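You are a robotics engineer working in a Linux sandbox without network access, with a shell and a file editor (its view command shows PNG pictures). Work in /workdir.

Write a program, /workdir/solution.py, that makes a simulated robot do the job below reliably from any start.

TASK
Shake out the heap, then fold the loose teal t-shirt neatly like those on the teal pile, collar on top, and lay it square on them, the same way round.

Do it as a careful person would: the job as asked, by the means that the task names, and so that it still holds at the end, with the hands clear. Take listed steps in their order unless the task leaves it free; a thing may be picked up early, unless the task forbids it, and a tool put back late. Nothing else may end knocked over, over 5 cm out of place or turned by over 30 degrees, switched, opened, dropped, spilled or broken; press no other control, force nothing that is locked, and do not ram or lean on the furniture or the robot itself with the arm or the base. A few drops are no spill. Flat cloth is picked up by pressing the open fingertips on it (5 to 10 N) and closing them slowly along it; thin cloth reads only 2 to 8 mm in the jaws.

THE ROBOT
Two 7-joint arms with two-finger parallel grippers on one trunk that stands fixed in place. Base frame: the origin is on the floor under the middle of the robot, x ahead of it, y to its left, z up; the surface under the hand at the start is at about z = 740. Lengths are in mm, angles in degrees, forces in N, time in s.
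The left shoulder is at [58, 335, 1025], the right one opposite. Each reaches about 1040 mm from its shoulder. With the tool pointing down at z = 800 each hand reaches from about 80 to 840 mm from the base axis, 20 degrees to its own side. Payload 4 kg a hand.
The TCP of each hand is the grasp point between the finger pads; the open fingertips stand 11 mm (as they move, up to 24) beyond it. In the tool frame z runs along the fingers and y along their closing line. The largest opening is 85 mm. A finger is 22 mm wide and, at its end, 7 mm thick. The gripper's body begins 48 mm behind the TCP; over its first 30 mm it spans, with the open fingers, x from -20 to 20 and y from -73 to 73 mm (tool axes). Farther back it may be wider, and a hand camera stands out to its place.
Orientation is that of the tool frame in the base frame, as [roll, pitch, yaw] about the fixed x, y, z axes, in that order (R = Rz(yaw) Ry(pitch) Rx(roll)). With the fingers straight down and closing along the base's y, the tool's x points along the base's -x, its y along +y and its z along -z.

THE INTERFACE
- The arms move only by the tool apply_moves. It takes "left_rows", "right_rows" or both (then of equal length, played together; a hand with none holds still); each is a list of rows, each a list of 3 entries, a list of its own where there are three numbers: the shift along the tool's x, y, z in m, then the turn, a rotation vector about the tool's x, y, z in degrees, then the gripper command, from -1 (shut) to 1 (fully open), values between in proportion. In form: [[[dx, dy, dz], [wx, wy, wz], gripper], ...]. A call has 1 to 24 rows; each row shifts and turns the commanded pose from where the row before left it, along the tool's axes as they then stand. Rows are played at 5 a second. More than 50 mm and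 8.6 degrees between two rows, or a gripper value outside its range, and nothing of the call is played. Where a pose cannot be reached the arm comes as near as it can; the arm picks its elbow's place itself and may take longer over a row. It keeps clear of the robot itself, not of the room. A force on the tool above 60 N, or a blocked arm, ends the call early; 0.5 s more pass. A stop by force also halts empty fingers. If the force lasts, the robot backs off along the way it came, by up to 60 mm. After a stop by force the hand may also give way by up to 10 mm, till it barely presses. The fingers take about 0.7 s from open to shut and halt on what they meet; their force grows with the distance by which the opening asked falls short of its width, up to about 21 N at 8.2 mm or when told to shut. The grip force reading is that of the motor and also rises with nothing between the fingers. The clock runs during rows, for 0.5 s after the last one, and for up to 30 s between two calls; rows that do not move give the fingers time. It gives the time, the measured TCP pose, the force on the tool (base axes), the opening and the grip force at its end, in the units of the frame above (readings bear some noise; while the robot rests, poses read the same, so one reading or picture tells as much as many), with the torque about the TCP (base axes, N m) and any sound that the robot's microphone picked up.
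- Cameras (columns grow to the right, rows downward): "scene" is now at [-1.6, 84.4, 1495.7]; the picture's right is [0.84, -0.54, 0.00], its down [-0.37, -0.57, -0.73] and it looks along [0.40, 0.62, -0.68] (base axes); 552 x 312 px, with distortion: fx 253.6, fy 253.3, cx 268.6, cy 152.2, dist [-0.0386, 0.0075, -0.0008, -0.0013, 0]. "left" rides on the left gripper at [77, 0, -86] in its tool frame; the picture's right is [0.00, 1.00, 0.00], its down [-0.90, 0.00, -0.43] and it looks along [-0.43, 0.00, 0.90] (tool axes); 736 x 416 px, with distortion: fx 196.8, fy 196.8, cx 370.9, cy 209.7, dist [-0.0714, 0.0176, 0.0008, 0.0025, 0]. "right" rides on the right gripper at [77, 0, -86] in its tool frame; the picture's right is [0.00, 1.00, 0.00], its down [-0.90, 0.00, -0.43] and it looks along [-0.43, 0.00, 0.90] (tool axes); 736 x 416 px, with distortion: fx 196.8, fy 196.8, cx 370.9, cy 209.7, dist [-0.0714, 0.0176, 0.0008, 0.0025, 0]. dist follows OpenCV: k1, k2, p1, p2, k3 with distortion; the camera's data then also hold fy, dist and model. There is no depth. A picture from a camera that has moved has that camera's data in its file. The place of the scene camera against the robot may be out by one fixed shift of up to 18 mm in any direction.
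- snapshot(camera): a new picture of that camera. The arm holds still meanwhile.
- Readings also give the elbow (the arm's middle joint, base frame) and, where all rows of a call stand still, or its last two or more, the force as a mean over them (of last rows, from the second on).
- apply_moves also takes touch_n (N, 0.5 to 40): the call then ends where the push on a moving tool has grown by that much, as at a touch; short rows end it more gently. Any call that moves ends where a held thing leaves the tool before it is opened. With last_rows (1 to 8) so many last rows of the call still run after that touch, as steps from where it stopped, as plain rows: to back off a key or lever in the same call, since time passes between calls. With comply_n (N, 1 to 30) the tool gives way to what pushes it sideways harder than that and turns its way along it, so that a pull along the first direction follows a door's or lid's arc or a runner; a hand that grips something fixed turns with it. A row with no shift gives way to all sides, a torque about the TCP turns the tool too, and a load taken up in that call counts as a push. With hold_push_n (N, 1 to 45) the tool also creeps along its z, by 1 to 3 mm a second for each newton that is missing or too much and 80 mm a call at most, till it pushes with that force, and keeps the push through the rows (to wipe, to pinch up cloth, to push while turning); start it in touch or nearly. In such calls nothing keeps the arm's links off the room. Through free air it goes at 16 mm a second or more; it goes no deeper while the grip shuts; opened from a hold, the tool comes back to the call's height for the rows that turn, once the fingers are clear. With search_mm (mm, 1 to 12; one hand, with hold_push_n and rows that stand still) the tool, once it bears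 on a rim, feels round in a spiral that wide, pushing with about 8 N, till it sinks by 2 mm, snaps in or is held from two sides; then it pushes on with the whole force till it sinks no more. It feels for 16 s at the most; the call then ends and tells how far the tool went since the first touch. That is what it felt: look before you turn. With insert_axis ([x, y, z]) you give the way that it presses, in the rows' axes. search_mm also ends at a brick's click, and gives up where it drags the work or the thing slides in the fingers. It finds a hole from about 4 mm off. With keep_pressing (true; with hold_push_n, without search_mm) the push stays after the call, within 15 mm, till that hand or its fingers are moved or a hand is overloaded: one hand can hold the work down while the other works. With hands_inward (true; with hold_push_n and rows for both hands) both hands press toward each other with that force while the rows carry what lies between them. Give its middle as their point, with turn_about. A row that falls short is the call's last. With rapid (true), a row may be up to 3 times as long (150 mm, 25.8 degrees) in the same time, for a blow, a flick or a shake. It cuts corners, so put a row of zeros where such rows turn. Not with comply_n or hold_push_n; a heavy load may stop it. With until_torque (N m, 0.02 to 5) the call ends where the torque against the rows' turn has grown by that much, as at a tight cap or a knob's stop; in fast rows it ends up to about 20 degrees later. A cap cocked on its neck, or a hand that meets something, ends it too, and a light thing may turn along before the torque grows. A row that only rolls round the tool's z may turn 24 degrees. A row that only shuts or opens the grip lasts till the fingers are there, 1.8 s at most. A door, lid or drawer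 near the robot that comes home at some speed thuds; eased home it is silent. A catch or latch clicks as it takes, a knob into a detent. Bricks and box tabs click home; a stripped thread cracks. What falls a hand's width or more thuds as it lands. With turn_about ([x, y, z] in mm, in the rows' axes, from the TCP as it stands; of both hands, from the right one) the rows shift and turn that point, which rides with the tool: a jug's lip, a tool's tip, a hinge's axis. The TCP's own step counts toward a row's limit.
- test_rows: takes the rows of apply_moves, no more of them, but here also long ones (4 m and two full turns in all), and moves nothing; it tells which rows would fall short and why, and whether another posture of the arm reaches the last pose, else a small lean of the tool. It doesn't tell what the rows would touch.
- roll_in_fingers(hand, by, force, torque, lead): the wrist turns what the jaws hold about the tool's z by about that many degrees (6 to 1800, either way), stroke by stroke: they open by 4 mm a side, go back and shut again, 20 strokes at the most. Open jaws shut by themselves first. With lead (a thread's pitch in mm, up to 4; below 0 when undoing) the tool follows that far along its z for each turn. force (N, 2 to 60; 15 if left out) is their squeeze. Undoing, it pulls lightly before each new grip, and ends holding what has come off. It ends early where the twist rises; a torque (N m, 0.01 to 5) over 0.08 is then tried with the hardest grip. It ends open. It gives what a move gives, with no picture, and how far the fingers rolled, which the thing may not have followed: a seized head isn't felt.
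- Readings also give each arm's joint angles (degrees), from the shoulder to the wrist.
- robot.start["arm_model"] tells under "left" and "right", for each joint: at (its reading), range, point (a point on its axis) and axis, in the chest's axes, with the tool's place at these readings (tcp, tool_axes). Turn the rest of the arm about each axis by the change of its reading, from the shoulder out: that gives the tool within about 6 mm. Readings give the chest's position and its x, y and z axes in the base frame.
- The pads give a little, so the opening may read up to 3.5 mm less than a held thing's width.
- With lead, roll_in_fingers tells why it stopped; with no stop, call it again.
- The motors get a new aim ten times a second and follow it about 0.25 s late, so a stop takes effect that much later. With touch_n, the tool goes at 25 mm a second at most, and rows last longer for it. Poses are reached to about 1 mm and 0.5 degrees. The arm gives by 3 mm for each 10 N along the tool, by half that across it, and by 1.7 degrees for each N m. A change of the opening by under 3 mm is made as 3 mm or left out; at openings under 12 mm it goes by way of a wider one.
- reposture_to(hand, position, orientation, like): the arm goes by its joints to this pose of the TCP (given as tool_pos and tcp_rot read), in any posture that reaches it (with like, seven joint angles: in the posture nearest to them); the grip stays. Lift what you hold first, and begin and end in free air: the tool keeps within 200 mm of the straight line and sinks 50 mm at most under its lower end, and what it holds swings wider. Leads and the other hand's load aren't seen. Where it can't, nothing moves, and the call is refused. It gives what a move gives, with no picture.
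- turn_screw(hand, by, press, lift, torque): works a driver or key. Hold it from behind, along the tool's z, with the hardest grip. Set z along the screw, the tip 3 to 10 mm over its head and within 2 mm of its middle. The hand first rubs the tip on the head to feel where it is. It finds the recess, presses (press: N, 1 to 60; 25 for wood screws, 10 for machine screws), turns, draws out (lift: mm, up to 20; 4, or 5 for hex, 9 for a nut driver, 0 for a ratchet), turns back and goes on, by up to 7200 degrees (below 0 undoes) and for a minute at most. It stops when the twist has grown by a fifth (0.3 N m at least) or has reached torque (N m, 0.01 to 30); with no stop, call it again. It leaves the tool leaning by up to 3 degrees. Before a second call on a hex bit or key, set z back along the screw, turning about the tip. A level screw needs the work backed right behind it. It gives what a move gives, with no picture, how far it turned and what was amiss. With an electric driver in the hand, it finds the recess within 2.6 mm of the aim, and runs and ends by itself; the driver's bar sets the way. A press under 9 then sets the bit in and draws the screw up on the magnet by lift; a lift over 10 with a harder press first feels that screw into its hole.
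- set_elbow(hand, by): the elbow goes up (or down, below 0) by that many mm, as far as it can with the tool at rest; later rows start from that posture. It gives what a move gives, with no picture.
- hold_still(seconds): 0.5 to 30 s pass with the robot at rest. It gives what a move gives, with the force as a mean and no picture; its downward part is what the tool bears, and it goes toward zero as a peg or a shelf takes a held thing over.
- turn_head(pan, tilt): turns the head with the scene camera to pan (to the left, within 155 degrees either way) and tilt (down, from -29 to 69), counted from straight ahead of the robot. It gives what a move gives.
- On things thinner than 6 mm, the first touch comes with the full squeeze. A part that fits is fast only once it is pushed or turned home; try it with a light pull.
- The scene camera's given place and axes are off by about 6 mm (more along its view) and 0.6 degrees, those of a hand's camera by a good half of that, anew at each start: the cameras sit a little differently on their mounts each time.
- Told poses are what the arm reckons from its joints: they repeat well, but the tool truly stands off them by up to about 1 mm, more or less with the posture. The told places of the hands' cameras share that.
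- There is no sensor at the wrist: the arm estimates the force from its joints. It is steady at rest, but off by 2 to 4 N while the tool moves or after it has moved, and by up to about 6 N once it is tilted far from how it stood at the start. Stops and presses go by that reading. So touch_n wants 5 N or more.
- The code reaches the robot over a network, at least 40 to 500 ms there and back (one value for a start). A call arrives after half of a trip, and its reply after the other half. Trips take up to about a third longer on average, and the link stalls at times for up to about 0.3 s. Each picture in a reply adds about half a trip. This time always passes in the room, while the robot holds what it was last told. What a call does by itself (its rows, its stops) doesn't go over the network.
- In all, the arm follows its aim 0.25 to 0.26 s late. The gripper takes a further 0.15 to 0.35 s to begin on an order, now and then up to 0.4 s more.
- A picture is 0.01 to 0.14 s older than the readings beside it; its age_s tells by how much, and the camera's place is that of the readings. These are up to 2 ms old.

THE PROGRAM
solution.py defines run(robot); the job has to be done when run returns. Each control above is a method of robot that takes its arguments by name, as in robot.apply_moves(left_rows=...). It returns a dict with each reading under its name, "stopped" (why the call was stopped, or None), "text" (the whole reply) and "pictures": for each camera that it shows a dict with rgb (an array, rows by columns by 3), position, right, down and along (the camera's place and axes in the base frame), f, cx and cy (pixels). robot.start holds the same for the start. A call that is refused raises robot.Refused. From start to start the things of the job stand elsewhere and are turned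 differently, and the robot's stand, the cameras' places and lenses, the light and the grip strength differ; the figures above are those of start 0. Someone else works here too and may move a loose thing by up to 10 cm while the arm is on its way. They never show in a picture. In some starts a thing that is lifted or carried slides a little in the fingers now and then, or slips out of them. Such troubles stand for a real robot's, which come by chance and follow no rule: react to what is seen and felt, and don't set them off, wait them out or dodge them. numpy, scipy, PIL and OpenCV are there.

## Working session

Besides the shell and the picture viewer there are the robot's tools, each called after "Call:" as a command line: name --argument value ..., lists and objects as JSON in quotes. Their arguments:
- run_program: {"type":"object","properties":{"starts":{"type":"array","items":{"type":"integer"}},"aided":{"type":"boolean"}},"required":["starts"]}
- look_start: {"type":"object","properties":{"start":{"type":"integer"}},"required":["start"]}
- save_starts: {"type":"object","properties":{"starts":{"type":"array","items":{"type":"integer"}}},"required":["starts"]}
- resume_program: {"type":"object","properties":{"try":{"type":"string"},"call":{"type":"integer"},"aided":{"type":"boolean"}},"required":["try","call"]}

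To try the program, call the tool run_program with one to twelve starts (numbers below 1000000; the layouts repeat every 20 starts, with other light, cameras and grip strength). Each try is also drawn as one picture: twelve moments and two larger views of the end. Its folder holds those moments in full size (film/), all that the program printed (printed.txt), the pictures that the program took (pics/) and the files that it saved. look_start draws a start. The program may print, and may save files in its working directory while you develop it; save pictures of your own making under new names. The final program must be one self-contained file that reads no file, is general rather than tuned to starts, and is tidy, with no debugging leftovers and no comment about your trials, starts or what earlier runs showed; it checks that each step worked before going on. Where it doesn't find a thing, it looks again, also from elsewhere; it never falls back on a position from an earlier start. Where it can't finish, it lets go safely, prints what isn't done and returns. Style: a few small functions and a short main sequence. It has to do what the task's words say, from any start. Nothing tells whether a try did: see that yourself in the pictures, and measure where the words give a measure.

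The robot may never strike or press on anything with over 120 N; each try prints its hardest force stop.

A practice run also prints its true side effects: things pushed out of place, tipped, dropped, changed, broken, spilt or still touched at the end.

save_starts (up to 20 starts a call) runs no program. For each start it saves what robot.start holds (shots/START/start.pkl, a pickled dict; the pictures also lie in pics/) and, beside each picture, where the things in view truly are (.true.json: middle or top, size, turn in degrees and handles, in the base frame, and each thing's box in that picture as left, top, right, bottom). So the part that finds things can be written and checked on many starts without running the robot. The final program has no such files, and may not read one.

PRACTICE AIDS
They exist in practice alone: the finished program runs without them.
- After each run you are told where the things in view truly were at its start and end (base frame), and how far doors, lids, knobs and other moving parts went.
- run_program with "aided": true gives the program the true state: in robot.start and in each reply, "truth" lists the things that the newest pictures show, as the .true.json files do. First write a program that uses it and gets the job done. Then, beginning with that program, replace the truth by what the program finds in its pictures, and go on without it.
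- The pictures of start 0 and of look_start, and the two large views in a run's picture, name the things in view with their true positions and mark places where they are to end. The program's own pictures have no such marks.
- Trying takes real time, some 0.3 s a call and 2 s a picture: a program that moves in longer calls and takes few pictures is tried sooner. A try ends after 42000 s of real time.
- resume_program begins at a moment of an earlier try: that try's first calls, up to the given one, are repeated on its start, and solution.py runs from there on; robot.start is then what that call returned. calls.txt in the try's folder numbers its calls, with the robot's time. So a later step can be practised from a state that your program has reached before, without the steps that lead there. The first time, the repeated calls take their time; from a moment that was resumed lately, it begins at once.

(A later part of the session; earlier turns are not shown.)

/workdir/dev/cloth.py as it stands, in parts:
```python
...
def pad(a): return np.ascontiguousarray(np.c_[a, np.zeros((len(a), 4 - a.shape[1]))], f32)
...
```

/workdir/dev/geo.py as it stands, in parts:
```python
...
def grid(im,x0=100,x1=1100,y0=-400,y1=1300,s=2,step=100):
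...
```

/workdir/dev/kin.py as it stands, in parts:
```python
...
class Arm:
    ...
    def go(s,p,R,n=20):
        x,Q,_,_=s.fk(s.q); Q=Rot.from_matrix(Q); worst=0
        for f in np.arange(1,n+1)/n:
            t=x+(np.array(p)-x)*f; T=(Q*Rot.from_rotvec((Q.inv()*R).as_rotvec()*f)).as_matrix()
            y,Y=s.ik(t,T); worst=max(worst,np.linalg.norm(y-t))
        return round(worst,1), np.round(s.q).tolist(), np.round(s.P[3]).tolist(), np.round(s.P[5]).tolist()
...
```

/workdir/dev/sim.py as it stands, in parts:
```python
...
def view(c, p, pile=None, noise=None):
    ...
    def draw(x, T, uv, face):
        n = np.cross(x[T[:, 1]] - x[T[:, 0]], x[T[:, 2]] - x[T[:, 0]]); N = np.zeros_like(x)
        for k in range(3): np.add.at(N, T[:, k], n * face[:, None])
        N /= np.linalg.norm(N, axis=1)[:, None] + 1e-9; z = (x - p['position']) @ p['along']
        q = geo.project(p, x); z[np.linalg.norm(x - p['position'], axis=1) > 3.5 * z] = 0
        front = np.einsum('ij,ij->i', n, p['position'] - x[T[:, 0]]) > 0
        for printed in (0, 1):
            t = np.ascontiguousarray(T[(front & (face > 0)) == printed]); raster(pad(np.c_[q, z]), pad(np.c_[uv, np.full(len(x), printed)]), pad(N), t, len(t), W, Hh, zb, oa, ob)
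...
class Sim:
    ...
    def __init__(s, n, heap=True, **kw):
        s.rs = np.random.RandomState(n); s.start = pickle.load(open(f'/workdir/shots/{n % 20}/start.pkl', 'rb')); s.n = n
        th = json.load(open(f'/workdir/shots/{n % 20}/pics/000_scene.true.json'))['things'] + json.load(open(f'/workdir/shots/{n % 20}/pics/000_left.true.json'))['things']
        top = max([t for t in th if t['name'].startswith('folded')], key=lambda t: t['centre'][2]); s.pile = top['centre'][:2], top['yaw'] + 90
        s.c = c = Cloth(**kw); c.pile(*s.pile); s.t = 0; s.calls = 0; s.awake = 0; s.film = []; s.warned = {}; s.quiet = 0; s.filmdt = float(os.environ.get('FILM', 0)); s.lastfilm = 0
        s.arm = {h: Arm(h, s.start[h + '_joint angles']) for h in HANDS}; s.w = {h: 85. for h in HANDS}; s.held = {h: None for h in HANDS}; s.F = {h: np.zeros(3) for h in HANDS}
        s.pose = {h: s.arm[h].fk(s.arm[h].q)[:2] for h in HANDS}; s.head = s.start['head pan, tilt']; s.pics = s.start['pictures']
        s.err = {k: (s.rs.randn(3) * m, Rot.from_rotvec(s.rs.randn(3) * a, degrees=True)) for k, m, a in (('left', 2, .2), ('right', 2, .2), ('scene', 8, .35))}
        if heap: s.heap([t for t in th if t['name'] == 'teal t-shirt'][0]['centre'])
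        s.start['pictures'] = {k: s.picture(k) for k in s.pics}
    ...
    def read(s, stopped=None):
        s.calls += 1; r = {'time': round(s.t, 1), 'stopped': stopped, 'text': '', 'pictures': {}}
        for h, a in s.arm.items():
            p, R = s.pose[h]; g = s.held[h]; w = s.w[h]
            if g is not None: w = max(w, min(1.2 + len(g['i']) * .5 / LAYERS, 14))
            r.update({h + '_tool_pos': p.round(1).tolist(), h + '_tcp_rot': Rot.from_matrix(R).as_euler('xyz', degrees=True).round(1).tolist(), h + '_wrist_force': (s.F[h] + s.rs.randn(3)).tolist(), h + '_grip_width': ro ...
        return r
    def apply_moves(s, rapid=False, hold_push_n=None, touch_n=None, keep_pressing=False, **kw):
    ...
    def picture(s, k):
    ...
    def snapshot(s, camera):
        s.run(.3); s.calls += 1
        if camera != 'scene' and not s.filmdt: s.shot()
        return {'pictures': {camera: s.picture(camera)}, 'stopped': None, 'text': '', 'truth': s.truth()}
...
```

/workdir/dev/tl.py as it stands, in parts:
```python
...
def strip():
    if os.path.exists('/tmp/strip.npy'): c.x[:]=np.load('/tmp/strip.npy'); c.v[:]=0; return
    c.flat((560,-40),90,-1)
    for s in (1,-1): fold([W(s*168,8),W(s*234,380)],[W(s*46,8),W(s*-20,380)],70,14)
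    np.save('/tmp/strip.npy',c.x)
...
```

View /tmp/a.jpg

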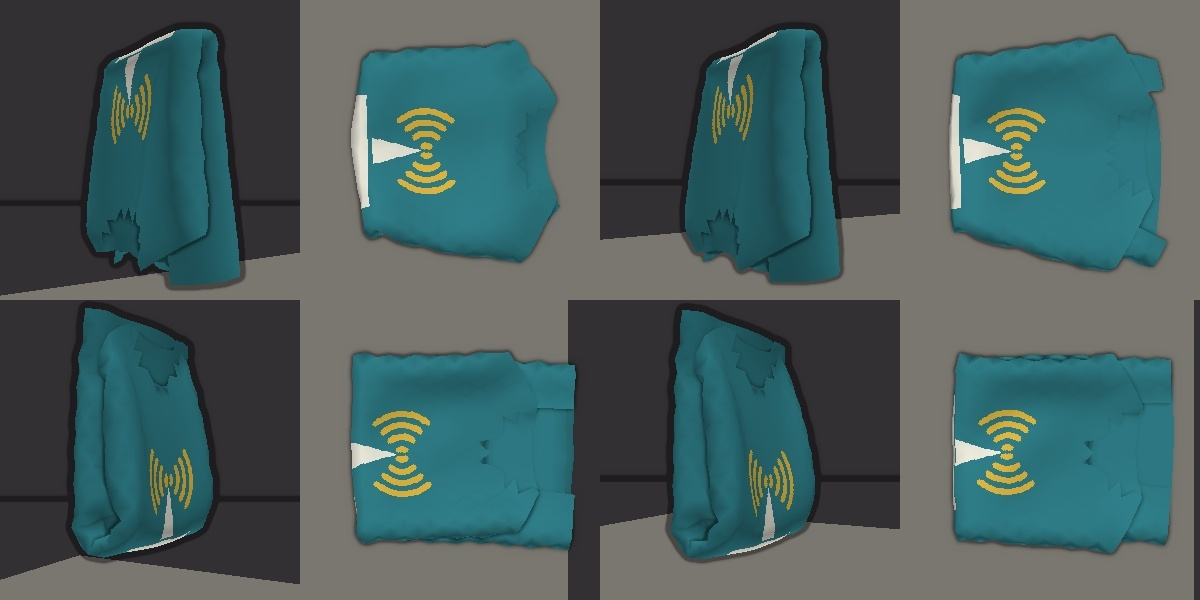

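```bash
cd /workdir
cat > dev/main.py <<'E'
"""Shakes out a t-shirt, folds it and lays it on the pile of folded ones."""
import cv2
import numpy as np
from numpy.linalg import norm
from scipy.spatial.transform import Rotation

HANDS = ('left', 'right')
SHOULDER = {'left': np.array([58., 335.]), 'right': np.array([58., -335.])}
DOWN = Rotation.from_euler('xyz', [180, 0, 180], degrees=True)
TABLE = 740.5
NIP = 42                      # opening of the fingers for a pinch
MIDDLE = 190                  # y of the work spot, which both hands reach
CELL, CORNER = 2.5, np.array([200., -180.])    # grid of the top views

# The shirt's outline: x runs from the hem to the collar, y across.
HALF = [(0, 175), (288, 172), (275, 210), (385, 243), (438, 135), (480, 57), (468, 25)]
SHIRT = np.array(HALF + [(x, -y) for x, y in HALF[::-1]], float)
LENGTH, WIDTH = 244, 215      # of a folded shirt
PACKET = np.array([(1, 1), (1, -1), (-1, -1), (-1, 1)]) * [LENGTH / 2, WIDTH / 2]


def unit(vector):
    return vector / max(norm(vector), 1e-9)


def heading(vector):
    return np.degrees(np.arctan2(vector[1], vector[0]))


def turned(points, angle):
    c, s = np.cos(np.radians(angle)), np.sin(np.radians(angle))
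    return np.asarray(points, float) @ np.array([[c, s], [-s, c]])


def placed(points, pose):
    return turned(points, pose[2]) + pose[:2]


def local(points, pose):
    return turned(points - pose[:2], -pose[2])


# ---------------------------------------------------------------- arms

def finger_length(opening):
    """How far the fingertips stand beyond the TCP."""
    return np.sqrt(57.15 ** 2 - (opening / 2 - 5) ** 2) - 33.15


def easy_lean(hand, point):
    """The lean of the fingers (a level vector, in degrees) that keeps a point well in reach."""
    out = point[:2] - SHOULDER[hand]
    far = norm(out)
    lean = max(far - 630, 0) / 5 - max(340 - far, 0) / 4 + (point[2] - 760) / 14 * min(far / 500, 1)
    return unit(out) * min(lean, 66)


def spot(hand, xy, height, yaw=-180, opening=0, lean=None):
    """A waypoint: fingertip place, yaw, opening, and lean beyond the easy one."""
    point = np.array([*xy, TABLE + height])
    extra = (0, 0) if lean is None else lean - easy_lean(hand, point)
    return np.array([*point, yaw, opening, *extra])


def shifted(way, xy=(0, 0), up=0, opening=None):
    way = way + [*xy, up, 0, 0, 0, 0]
    way[4] = way[4] if opening is None else opening
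    return way


def tool_pose(hand, way):
    lean = easy_lean(hand, way) + way[5:]
    turn = (Rotation.from_rotvec([lean[1], -lean[0], 0], degrees=True)
            * Rotation.from_euler('z', way[3], degrees=True) * DOWN)
    return way[:3] - turn.apply([0, 0, finger_length(way[4])]), turn


class Arms:
    """Plays waypoints on both arms and keeps track of the commanded poses."""

    def __init__(self, robot):
        self.robot, self.state = robot, robot.start
        self.aim = {hand: self.measured(hand, -160, 85) for hand in HANDS}

    def measured(self, hand, near_yaw, opening):
        turn = Rotation.from_euler('xyz', self.state[hand + '_tcp_rot'], degrees=True)
        axis = turn.apply([0, 0, 1.])
        lean = unit(axis[:2]) * np.degrees(np.arccos(np.clip(-axis[2], -1, 1)))
        upright = Rotation.from_rotvec([-lean[1], lean[0], 0], degrees=True) * turn * DOWN.inv()
        yaw = (upright.as_rotvec(degrees=True)[2] - near_yaw + 180) % 360 - 180 + near_yaw
        tip = self.state[hand + '_tool_pos'] + axis * finger_length(opening)
        return spot(hand, tip[:2], tip[2] - TABLE, yaw, opening, lean)

    def width(self, hand):
        return self.state[hand + '_grip_width']

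    def push(self, hand):
        return self.state[hand + '_wrist_force'][2]

    def rows(self, hand, start, end, count):
        ways = np.linspace(start, end, count + 1)
        poses = [tool_pose(hand, way) for way in ways]
        return [[(turn.inv().apply(there - here) / 1000).tolist(),
                 (turn.inv() * next_turn).as_rotvec(degrees=True).tolist(),
                 float(np.clip(way[4] / 42.5 - 1, -1, 1))]
                for (here, turn), (there, next_turn), way in zip(poses, poses[1:], ways[1:])]

    def plan(self, ways, step, grip_step):
        """The rows that lead through the waypoints, with the aims after each."""
        at, plan = self.aim, []
        limits = np.array([step / 1000, 12 if step > 49 else 8.4])
        for ends in zip(*ways.values()):
            ends = dict(zip(ways, ends))
            count, need = 0, max(1, *(abs(ends[h][4] - at[h][4]) / grip_step for h in ways))
            while need > count:
                count = int(np.ceil(need))
                rows = {h: self.rows(h, at[h], ends[h], count) for h in ways}
                need = count * max((norm(row[:2], axis=1) / limits).max() for h in ways for row in rows[h])
            plan += [{h: (rows[h][i], at[h] + (ends[h] - at[h]) * (i + 1) / count) for h in ways}
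                     for i in range(count)]
            at = ends
        return plan

    def move(self, ways, step=80, grip_step=85, **options):
        """Moves hands together through their waypoints; tells whether they got to the end."""
        if step > 49:
            options['rapid'] = True
        plan = self.plan(ways, step, grip_step)
        while plan:
            part, plan = plan[:24], plan[24:]
            self.state = self.robot.apply_moves(**{h + '_rows': [p[h][0] for p in part] for h in ways}, **options)
            for hand in ways:
                aim = part[-1][hand][1]
                now = self.measured(hand, aim[3], aim[4])
                resting = aim[2] < TABLE + 25 and norm(now[:4] - aim[:4]) < 9
                self.aim[hand] = aim if resting and not self.state['stopped'] else now
            if self.state['stopped']:
                return False
        return True

    def reach(self, ways, **options):
        """As move, but goes on to the last waypoints after a stop."""
        if not self.move(ways, **options):
            self.move({hand: way[-1:] for hand, way in ways.items()}, **options)


# ---------------------------------------------------------------- seeing

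def top_view(picture, height):
    """The picture as seen from straight above, on a level plane; rows run along y."""
    x, y = np.meshgrid(np.arange(350) * CELL + CORNER[0], np.arange(560) * CELL + CORNER[1])
    rays = np.dstack([x, y, np.full(x.shape, TABLE + height)]) - picture['position']
    depth = np.maximum(rays @ picture['along'], 1)
    u, v = rays @ picture['right'] / depth, rays @ picture['down'] / depth
    k1, k2, p1, p2, k3 = picture['dist']
    r2 = u * u + v * v
    gain = 1 + r2 * (k1 + r2 * (k2 + r2 * k3))
    cols = (u * gain + 2 * p1 * u * v + p2 * (r2 + 2 * u * u)) * picture['f'] + picture['cx']
    rows = (v * gain + 2 * p2 * u * v + p1 * (r2 + 2 * v * v)) * picture['fy'] + picture['cy']
    return cv2.remap(picture['rgb'], np.float32(cols), np.float32(rows), cv2.INTER_LINEAR)


def disc(radius):
    size = 2 * round(radius / CELL) + 1
    return cv2.getStructuringElement(cv2.MORPH_ELLIPSE, (size, size))


class Patch:
    """One piece of teal cloth in a top view: its rim, its inside and its print, as points."""

    def __init__(self, contour, printed):
        mask = cv2.drawContours(np.zeros(printed.shape, np.uint8), [contour], 0, 1, -1)
        self.rim = contour[:, 0] * CELL + CORNER
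        self.inside = np.argwhere(mask)[:, ::-1] * CELL + CORNER
        self.print = np.argwhere(cv2.erode(mask, disc(8)) & printed)[:, ::-1] * CELL + CORNER
        self.centre = self.inside.mean(0)
        self.area = len(self.inside) * CELL ** 2
        self.face_up = len(self.print) * CELL ** 2 > 700

    def corner(self, near, outward, radius=60):
        """The point of the rim around a place that juts out farthest in a direction."""
        away = norm(self.rim - near, axis=1)
        rim = self.rim[away < max(radius, away.min() + 15)]
        return rim[np.argmax(rim @ outward)]

    def inward(self, point):
        return unit(self.inside[norm(self.inside - point, axis=1) < 45].mean(0) - point)


def patches(picture, height=3):
    view = top_view(picture, height).astype(np.float32)
    grey = np.median(view[view.min(2) > 30], axis=0)
    red, green, blue = cv2.split(cv2.GaussianBlur(view * (grey.mean() / grey), (0, 0), 0.8))
    cyan = (green + blue) / 2
    teal = cv2.morphologyEx(np.uint8(cyan - red > 0.26 * cyan + 4), cv2.MORPH_OPEN, disc(3))
    printed = (teal == 0) & (red > 1.7 * np.median(red[teal > 0]))
    contours = cv2.findContours(cv2.morphologyEx(teal, cv2.MORPH_CLOSE, disc(8)),
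                                cv2.RETR_EXTERNAL, cv2.CHAIN_APPROX_NONE)[0]
    return [Patch(c, printed) for c in contours if cv2.contourArea(c) * CELL ** 2 > 9000]


def distance_map(outline):
    """Distance from an outline, above zero outside of it, on a grid of 2 mm round the origin."""
    mask = cv2.fillPoly(np.zeros((800, 800), np.uint8), [np.int32(np.round(outline / 2 + 400))], 1)
    return 2 * (cv2.distanceTransform(1 - mask, cv2.DIST_L2, 5) - cv2.distanceTransform(mask, cv2.DIST_L2, 5))


def read_map(grid, points):
    index = np.clip(np.int32(points / 2 + 400.5), 0, 799)
    return grid[index[..., 1], index[..., 0]]


def fit(patch, outline, guess=None):
    """The pose (x, y, angle) at which an outline follows most of a patch's rim, and that share."""
    gaps = distance_map(outline)
    middle = np.argwhere(gaps < 0)[:, ::-1].mean(0) * 2 - 800
    rim = patch.rim[::max(1, len(patch.rim) // 150)]
    centre, angle = (patch.centre, 0) if guess is None else (placed(middle, guess), guess[2])
    for step, turns in ((16, np.arange(0, 360, 5) if guess is None else np.arange(-15, 16, 5)),
                        (5, np.arange(-6, 7, 1.5)), (1.5, np.arange(-2, 2.1, .5))):
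        reward = np.exp(-(gaps / (9 + step)) ** 2) - np.clip(gaps / 60 - .15, 0, .6)
        shifts = np.mgrid[-5:6, -5:6].reshape(2, -1).T * step
        scores = np.array([read_map(reward, turned(rim - centre - shifts[:, None], -angle - turn) + middle).mean(1)
                           for turn in turns])
        i, j = np.unravel_index(np.argmax(scores), scores.shape)
        centre, angle = centre + shifts[j], angle + turns[i]
    return np.array([*(centre - turned(middle, angle)), (angle + 180) % 360 - 180]), scores.max()


def misfit(patch, outline, pose):
    """How far a patch sticks out of an outline, and how far it falls short of it."""
    edge = np.concatenate([np.linspace(a, b, 12) for a, b in zip(outline, np.roll(outline, 1, 0))])
    return (read_map(distance_map(outline), local(patch.rim, pose)).max(),
            read_map(distance_map(local(patch.rim, pose)), edge).max())


def look(arms, over=(470, 250), height=510):
    """Takes the hands out of the way and a picture from above with the left one."""
    ends = {'left': spot('left', over, height, -180, 85, np.array([15., 0.])),
            'right': spot('right', (430, -240), 270, -180, 85)}
    arms.reach({hand: [end] for hand, end in ends.items()})
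    return arms.robot.snapshot(camera='left')['pictures']['left']


def find_pile(arms):
    """Where the pile is: of the teal things, the one most like a folded shirt."""
    for over in ((470, 400), (420, 600), (520, 200)):
        found = patches(look(arms, over), 35)
        if len(found) > 1:
            return max(found, key=lambda patch: fit(patch, PACKET)[1]).centre
    raise Trouble('the heap and the pile are not both to be seen')


def find_shirt(arms, pile):
    for over in ((470, 250), (400, 150), (560, 400)):
        found = [p for p in patches(look(arms, over)) if norm(p.centre - pile) > 140]
        if found:
            return max(found, key=lambda patch: patch.area)
    raise Trouble('the loose shirt is not to be seen')


class Trouble(Exception):
    """A step cannot be done."""


# ---------------------------------------------------------------- handling cloth

def share_out(points):
    """Which hand takes which of two points, so that the arms neither cross nor overreach."""
    def strain(order):
        left, right = points[order[0]], points[order[1]]
        reach = max(norm(left - SHOULDER['left']), norm(right - SHOULDER['right']))
        return right[1] - left[1] + 1.5 * max(reach - 780, 0)
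    return dict(zip(HANDS, min([(0, 1), (1, 0)], key=strain)))


def pinch(arms, patch, corners, inset=20):
    """Presses on the cloth by its corners and closes the fingers; tells whether all hold it."""
    press, shut = {}, {}
    for hand, corner in corners.items():
        inward = patch.inward(corner)
        point = corner + inset * inward
        bearing = heading(point - SHOULDER[hand])
        closing = turned([0, 1], bearing)
        lean = norm(easy_lean(hand, np.array([*point, TABLE])))
        press[hand] = spot(hand, point, 3 + 11 * np.sin(np.radians(lean)), bearing - 180, NIP)
        shut[hand] = closing * (closing @ inward) * NIP / 2
    arms.reach({h: [shifted(p, up=90), shifted(p, up=30), shifted(p, up=30)] for h, p in press.items()})
    idle = {hand: arms.push(hand) for hand in press}
    arms.move({h: [shifted(p, up=8), p, p] for h, p in press.items()}, step=25)
    for hand in press:
        press[hand] = shifted(press[hand], up=np.clip((arms.push(hand) - idle[hand] - 8) / 3, -3, 12))
    shut = {h: shifted(p, shut[h], opening=0) for h, p in press.items()}
    arms.reach({h: [press[h], shut[h], shut[h]] for h in press}, step=25, grip_step=9)
    arms.reach({h: [shifted(shut[h], up=28)] for h in press}, step=25)
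    return holding(arms, corners)


def holding(arms, hands):
    return all(arms.width(hand) > 0.8 for hand in hands)


def let_go(arms, hands=HANDS):
    opened = {h: shifted(arms.aim[h], opening=55) for h in hands}
    arms.reach({h: [way, way, shifted(way, up=90)] for h, way in opened.items()}, step=45, grip_step=20)


def pick_heap(arms, patch):
    """Nips a few layers at the top of a heap with the left hand."""
    for height in (45, 30, 15, 4):
        way = spot('left', patch.centre, height, heading(patch.centre - SHOULDER['left']) - 180, 45)
        shut = shifted(way, opening=0)
        arms.reach({'left': [shifted(way, up=90)]})
        arms.reach({'left': [way, shut, shut, shifted(shut, up=90)]}, step=45, grip_step=23)
        if holding(arms, ['left']):
            return True
    return False


def trail(arms):
    """Shakes the shirt out from the left hand and trails it on the table, its lowest tip first."""
    top = spot('left', (690, -10), 600)
    sway = [shifted(top, (0, y)) for y in (120, 0, 120, 0, 0)]
    arms.reach({'left': [shifted(arms.aim['left'], up=300), top]})
    arms.reach({'left': sway}, step=125)
    arms.reach({'left': [spot('left', (420, 480), 25)]}, step=65)
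    let_go(arms, ['left'])


def spread(arms):
    """Lifts the shirt taut between both hands, shakes it and draws it onto the table."""
    left, right = arms.aim['left'], arms.aim['right']
    centre, span = (left[:2] + right[:2]) / 2, norm(left[:2] - right[:2]) * 1.02
    skew = (heading(left[:2] - right[:2]) + 90) % 360 - 180

    def line(xy, height, angle=0):
        return [spot(hand, xy + turned([0, side * span / 2], angle), height, way[3] + angle - skew)
                for hand, side, way in (('left', 1, left), ('right', -1, right))]

    def play(lines, **options):
        arms.reach(dict(zip(HANDS, zip(*lines))), **options)

    high = np.array([700, MIDDLE])
    lift = [line(centre + (high - centre) * f, 30 + 520 * f ** .7, skew * (1 - f)) for f in (.2, .45, .7, 1)]
    play(lift)
    play([line(high + (x, 0), 550 - abs(x) / 2) for x in (-110, 0, -110, 0)], step=125)
    play([line((810, MIDDLE), 510), line((810, MIDDLE), 500), line((390, MIDDLE), 60), line((335, MIDDLE), 12)], step=60)
    let_go(arms)


def side_corners(patch, pose, side):
    """The hem corner and the sleeve's tip on one side of the shirt."""
    return [patch.corner(placed((x, side * y), pose), turned((dx, side * dy), pose[2]))
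            for x, y, dx, dy in ((0, 175, -1, 1), (385, 243, .5, 1))]


def next_hold(patch, pose, score, spread_before):
    """The corners to lift the shirt by, so that it comes to lie flatter: one or two."""
    if score > .4 and patch.area > 105000:
        def merit(side):
            corners = side_corners(patch, pose, side)
            off = norm(np.array(corners) - placed([(0, side * 175), (385, side * 243)], pose), axis=1)
            stays = turned((0, side), pose[2])[0] < 0
            return 45 * (stays != patch.face_up) - np.maximum(off - 15, 0).sum()
        return side_corners(patch, pose, max((1, -1), key=merit))
    apart = norm(patch.rim[:, None] - patch.rim, axis=2)
    ends = patch.rim[list(np.unravel_index(np.argmax(apart), apart.shape))]
    depth = np.abs((patch.rim - ends[0]) @ turned(unit(ends[1] - ends[0]), 90))
    if spread_before and depth.max() > 180:
        far = patch.rim[np.argmax(depth)]
        return [far, min(ends, key=lambda end: abs(norm(end - far) - 390))]
    if apart.max() > 490 and not spread_before:
        return list(ends)
    return [min(ends, key=lambda end: end[1] - end[0])]


def lay_flat(arms, pile):
    """Lifts, shakes and lays the shirt until it lies flat and face down; gives its patch and pose."""
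    spread_before = False
    for _ in range(14):
        patch = find_shirt(arms, pile)
        pose, score = fit(patch, SHIRT)
        out, short = misfit(patch, SHIRT, pose)
        note('lay', patch, pose, SHIRT, score=score, out=out, short=short, area=patch.area, up=patch.face_up)
        if out < 22 and short < 32 and not patch.face_up and abs(abs(pose[2]) - 90) < 30:
            return patch, pose
        corners = next_hold(patch, pose, score, spread_before)
        note('hold', corners=corners)
        spread_before = False
        if norm(patch.rim - patch.centre, axis=1).max() < 185:
            if pick_heap(arms, patch):
                trail(arms)
        elif len(corners) == 1:
            trail(arms) if pinch(arms, patch, {'left': corners[0]}) else let_go(arms)
        elif pinch(arms, patch, {hand: corners[i] for hand, i in share_out(corners).items()}):
            spread(arms)
            spread_before = True
        else:
            let_go(arms)
    raise Trouble('the shirt would not lie flat')


def swing(arms, goals, rise, height):
    """Carries what the hands hold over in an arc, sets it down and lets go."""
    ways = {}
    for hand, goal in goals.items():
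        start = arms.aim[hand]
        shift = goal - start[:2]
        ways[hand] = [spot(hand, start[:2] + shift * (1 - np.cos(a)) / 2,
                           height + rise * norm(shift) / 2 * np.sin(a) + 14 * (a < 3), start[3])
                      for a in np.linspace(0, np.pi, 9)[1:]]
    arms.reach(ways, step=45)
    held = holding(arms, goals)
    let_go(arms, goals)
    return held


def fold_side(arms, patch, pose, side):
    corners = side_corners(patch, pose, side)
    if not pinch(arms, patch, {hand: corners[i] for hand, i in share_out(corners).items()}):
        let_go(arms)
        return False
    held = {hand: local(arms.aim[hand][:2], pose) for hand in HANDS}
    return swing(arms, {h: placed((x, side * (WIDTH - 4) - y), pose) for h, (x, y) in held.items()}, .7, 14)


def note(*things, **named):
    pass
E
cat > dev/hook.py <<'E'


# ---- development hooks
import os, re, time
LOG = open('log.txt', 'w', buffering=1); START = int(re.search(r'start(\d+)', os.getcwd()).group(1)); SEEN = {'n': 0}
def log(*a, end='\n'): print(*a, file=LOG, end=end)
def ints(v): return ' '.join('%d' % round(float(x)) for x in np.ravel(v))
class Logged:
    def __init__(s, robot): s.r = robot; s.start = robot.start; s.Refused = robot.Refused; s.t = 0; s.n = 0
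    def __getattr__(s, name):
        def call(**kw):
            t = time.time(); r = getattr(s.r, name)(**kw); s.n += 1
            if name == 'snapshot':
                SEEN['pic'] = r['pictures'][kw['camera']]; log('c%d snap' % s.n, end=' ')
                for x in r.get('truth') or []:
                    if x['name'] == 'teal t-shirt': SEEN['truth'] = x; log('truth', [ints(c) for c in x['own_corners']], 'neck', ints(x['neck']), 'open', x['lies_open'], 'top', x.get('top_z'), end=' ')
                    elif x['name'].startswith('folded'): log('pile', ints(x['centre']), x['yaw'] + 90, end=' ')
                log(); return r
            log('c%d' % s.n, len(kw.get('left_rows', kw.get('right_rows', []))), 'real %.0f dt %.1f t %.0f' % (time.time() - t, r['time'] - s.t, r['time']), end=' '); s.t = r['time']
            for h in HANDS:
                if h + '_rows' in kw: log('|', h[0].upper(), ints(r[h + '_tool_pos']), 'F', ints(r[h + '_wrist_force']), 'w', r[h + '_grip_width'], 'q', ints(r[h + '_joint angles']), end=' ')
            extra = [l for l in r.get('text', '').split('\n') if l and not re.match(r'(time|left_|right_|chest|head|left joints|right joints|taken|truth|pictures)', l)]
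            log(); extra and log('   NOTE', ' / '.join(extra)[:260]); return r
        return call
def note(what, patch=None, pose=None, outline=None, corners=None, **named):
    log('##', what, '' if pose is None else ints(pose), '' if corners is None else [ints(c) for c in corners], ' '.join('%s=%.2f' % kv for kv in named.items()))
    px = lambda p: np.int32((np.asarray(p) - CORNER) / CELL)
    if patch is not None:
        SEEN['n'] += 1; im = SEEN['im'] = top_view(SEEN['pic'], named.get('z', 3)).copy(); SEEN['c'] = patch.centre; SEEN['text'] = '%d.%d %s ' % (START, SEEN['n'], what) + ' '.join(('%.2f' if k == 'score' else '%.0f') % named[k] for k in ('score', 'out', 'short') if k in named)
        if outline is not None:
            for a, b in zip(outline, np.roll(outline, 1, 0)):
                for p in px(placed(np.linspace(a, b, 2 + int(norm(a - b) / 14)), pose)): im[p[1] % 560, p[0] % 350] = 255, 0, 0
        for i, c in enumerate(SEEN.get('truth', {}).get('own_corners', [])): cv2.circle(im, tuple(map(int, px(c[:2]))), 2, (255, 160, 0) if i < 2 else (255, 0, 255), -1)
    if 'im' in SEEN and (patch is not None or corners is not None):
        for c in corners if corners is not None else []: cv2.circle(SEEN['im'], tuple(map(int, px(c))), 6, (255, 255, 0), 1)
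        j = 0 if SEEN['c'][1] < 450 else 230; im = np.ascontiguousarray(SEEN['im'][j:j + 300, 10:290].transpose(1, 0, 2)[::-1, ::-1])
        cv2.putText(im, SEEN['text'], (3, 13), 0, .45, (255, 255, 0)); cv2.imwrite('v%02d.png' % SEEN['n'], im[..., ::-1])
E
cat > dev/x1.py <<'E'
def run(robot):
    arms = Arms(Logged(robot))
    pile = find_pile(arms); log('pile', ints(pile))
    try: patch, pose = lay_flat(arms, pile)
    except Trouble as e: log('TROUBLE', e); return
    log('FLAT', SEEN['n'])
E
cat > dev/strip.py <<'E'
import sys,glob,cv2,numpy as np
# strip.py 'dirpattern%s' n.. [-a from] : rows of the v*.png notes
pat=sys.argv[1]; rows=[]; cols=8
for n in sys.argv[2:]:
    n,_,rng=n.partition(':'); L=[cv2.imread(f) for f in sorted(glob.glob(pat%n+'/v*.png'))]
    if rng: a,_,b=rng.partition(':'); L=L[int(a):int(b) if b else None]
    for i in range(0,len(L),cols): rows.append(np.hstack(L[i:i+cols]))
w=max(r.shape[1] for r in rows); im=np.vstack([np.pad(r,((0,0),(0,w-r.shape[1]),(0,0))) for r in rows]); k=min(1,1900/w,1500/im.shape[0])
cv2.imwrite('/tmp/a.jpg',cv2.resize(im,None,fx=k,fy=k,interpolation=3))
E
cd dev; cat main.py hook.py x1.py > /tmp/p.py; rm -rf /tmp/sim; export LAYERS=1; (python sim.py /tmp/p.py 0 1 2 > /tmp/o1 2>&1 & python sim.py /tmp/p.py 3 4 5 > /tmp/o2 2>&1; wait); cat /tmp/o1 /tmp/o2 | cut -c1-150 | tail -50; python strip.py /tmp/sim/start%s 0 1 2 3 4 5
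```

```text
  !! singularright t 3 call 0 [ 51.   2.  36. 111.  -2.  54.  -3.]
  !! singularleft t 10 call 6 [-0.  2. 13. 84. -1. 64.  2.]
  !! singularleft t 21 call 10 [ 5.  2.  1. 89.  4. 78. -4.]
  !! singularleft t 30 call 16 [-0.  1.  2. 97. -1. 61.  1.]
  !! singularleft t 41 call 20 [-4.  3. -8. 89.  5. 78. -5.]
  !! singularleft t 79 call 40 [-27.   3. -33.  87.   6.  81. -15.]
  !! singularleft t 98 call 48 [-40.   1. -42. 103.   4.  69.  -1.]
  !! singularright t 98 call 48 [ 59.   2.  48. 112.  -2.  53. -10.]
  !! trunk t 115 call 56 right [ 163.  -75. 1343.]
  !! singularleft t 118 call 58 [-52.   3. -61. 103.   5.  69.   0.]
  !! singularright t 119 call 58 [ 68.   1.  57. 112.  -3.  53. -10.]
  !! trunk t 135 call 66 right [ 159.  -68. 1339.]
  !! singularright t 139 call 68 [ 77.   2.  66. 113.  -3.  53.  -9.]
  !! trunk t 155 call 76 right [ 159.  -74. 1344.]
  !! singularright t 160 call 78 [ 83.   2.  73. 113.  -4.  53.  -8.]
  !! trunk t 176 call 86 right [ 154.  -68. 1341.]
  !! singularright t 180 call 88 [ 87.   2.  77. 113.  -4.  53.  -8.]
  !! trunk t 196 call 96 right [ 157.  -73. 1343.]
  !! singularright t 201 call 98 [ 88.   2.  79. 113.  -4.  53.  -7.]
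  !! trunk t 217 call 106 right [ 157.  -81. 1350.]
  !! singularright t 221 call 108 [ 88.   3.  79. 113.  -5.  53.  -7.]
  !! trunk t 237 call 116 right [ 156.  -78. 1348.]
  !! singularright t 242 call 118 [ 89.   3.  81. 113.  -5.  53.  -6.]
  !! trunk t 258 call 126 right [ 154.  -83. 1352.]
  !! singularright t 263 call 128 [ 90.   3.  81. 113.  -5.  53.  -6.]
  !! singularleft t 264 call 130 [-70.   2. -80.  92.   5.  80. -13.]
  !! trunk t 279 call 136 right [ 157.  -78. 1348.]
== start 4 sim 282 awake 183 real 68
  !! singularright t 3 call 0 [ 47.   3.  29. 109.  -1.  56.   5.]
  !! singularleft t 10 call 6 [11.  2. 28. 84. -3. 64.  3.]
  !! singularleft t 21 call 10 [20.  2. 17. 90.  4. 77. -3.]
  !! singularleft t 30 call 16 [18. -1. 18. 89. -0. 66.  1.]
  !! singularleft t 41 call 20 [17.  2. 14. 90.  4. 77. -3.]
  !! singularleft t 60 call 30 [14.  2. 11. 90.  4. 77. -4.]
  !! singularleft t 79 call 40 [11.  2.  7. 90.  4. 77. -4.]
  !! singularleft t 99 call 50 [ 6.  2.  2. 89.  4. 77. -4.]
  !! singularleft t 119 call 60 [ 11.  -0.   7. 105.   3.  69.  -8.]
  !! singularright t 120 call 60 [ 51.   2.  40. 112.  -2.  53. -11.]
  !! singularleft t 129 call 66 [  2.   2.  14. 110.  -1.  55.  15.]
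  !! trunk t 137 call 68 right [ 159.  -70. 1341.]
  !! singularleft t 140 call 70 [ 18.  -0.  11. 105.   3.  69.  15.]
  !! singularright t 141 call 70 [ 64.   2.  53. 112.  -2.  53. -10.]
  !! trunk t 157 call 78 right [ 155.  -79. 1349.]
  !! singularleft t 161 call 80 [ 17.  -0.  11. 105.   3.  69.   3.]
  !! singularright t 162 call 80 [ 76.   2.  65. 113.  -3.  53.  -9.]
  !! singularleft t 171 call 86 [ 13.   1.  20. 111.  -1.  55.  -2.]
  !! trunk t 178 call 88 right [ 161.  -79. 1347.]
  !! singularleft t 182 call 90 [ 28.  -1.  22. 105.   3.  69. -10.]
  !! singularright t 183 call 90 [ 81.   2.  71. 113.  -3.  53.  -8.]
== start 5 sim 183 awake 115 real 48
```

```bash
cd /workdir; grep "==" /tmp/o1 /tmp/o2
```

```text
/tmp/o1:== start 0 sim 243 awake 1 real 8
/tmp/o1:== start 1 sim 287 awake 186 real 65
/tmp/o2:== start 3 sim 287 awake 186 real 63
/tmp/o2:== start 4 sim 282 awake 183 real 68
/tmp/o2:== start 5 sim 183 awake 115 real 48
```

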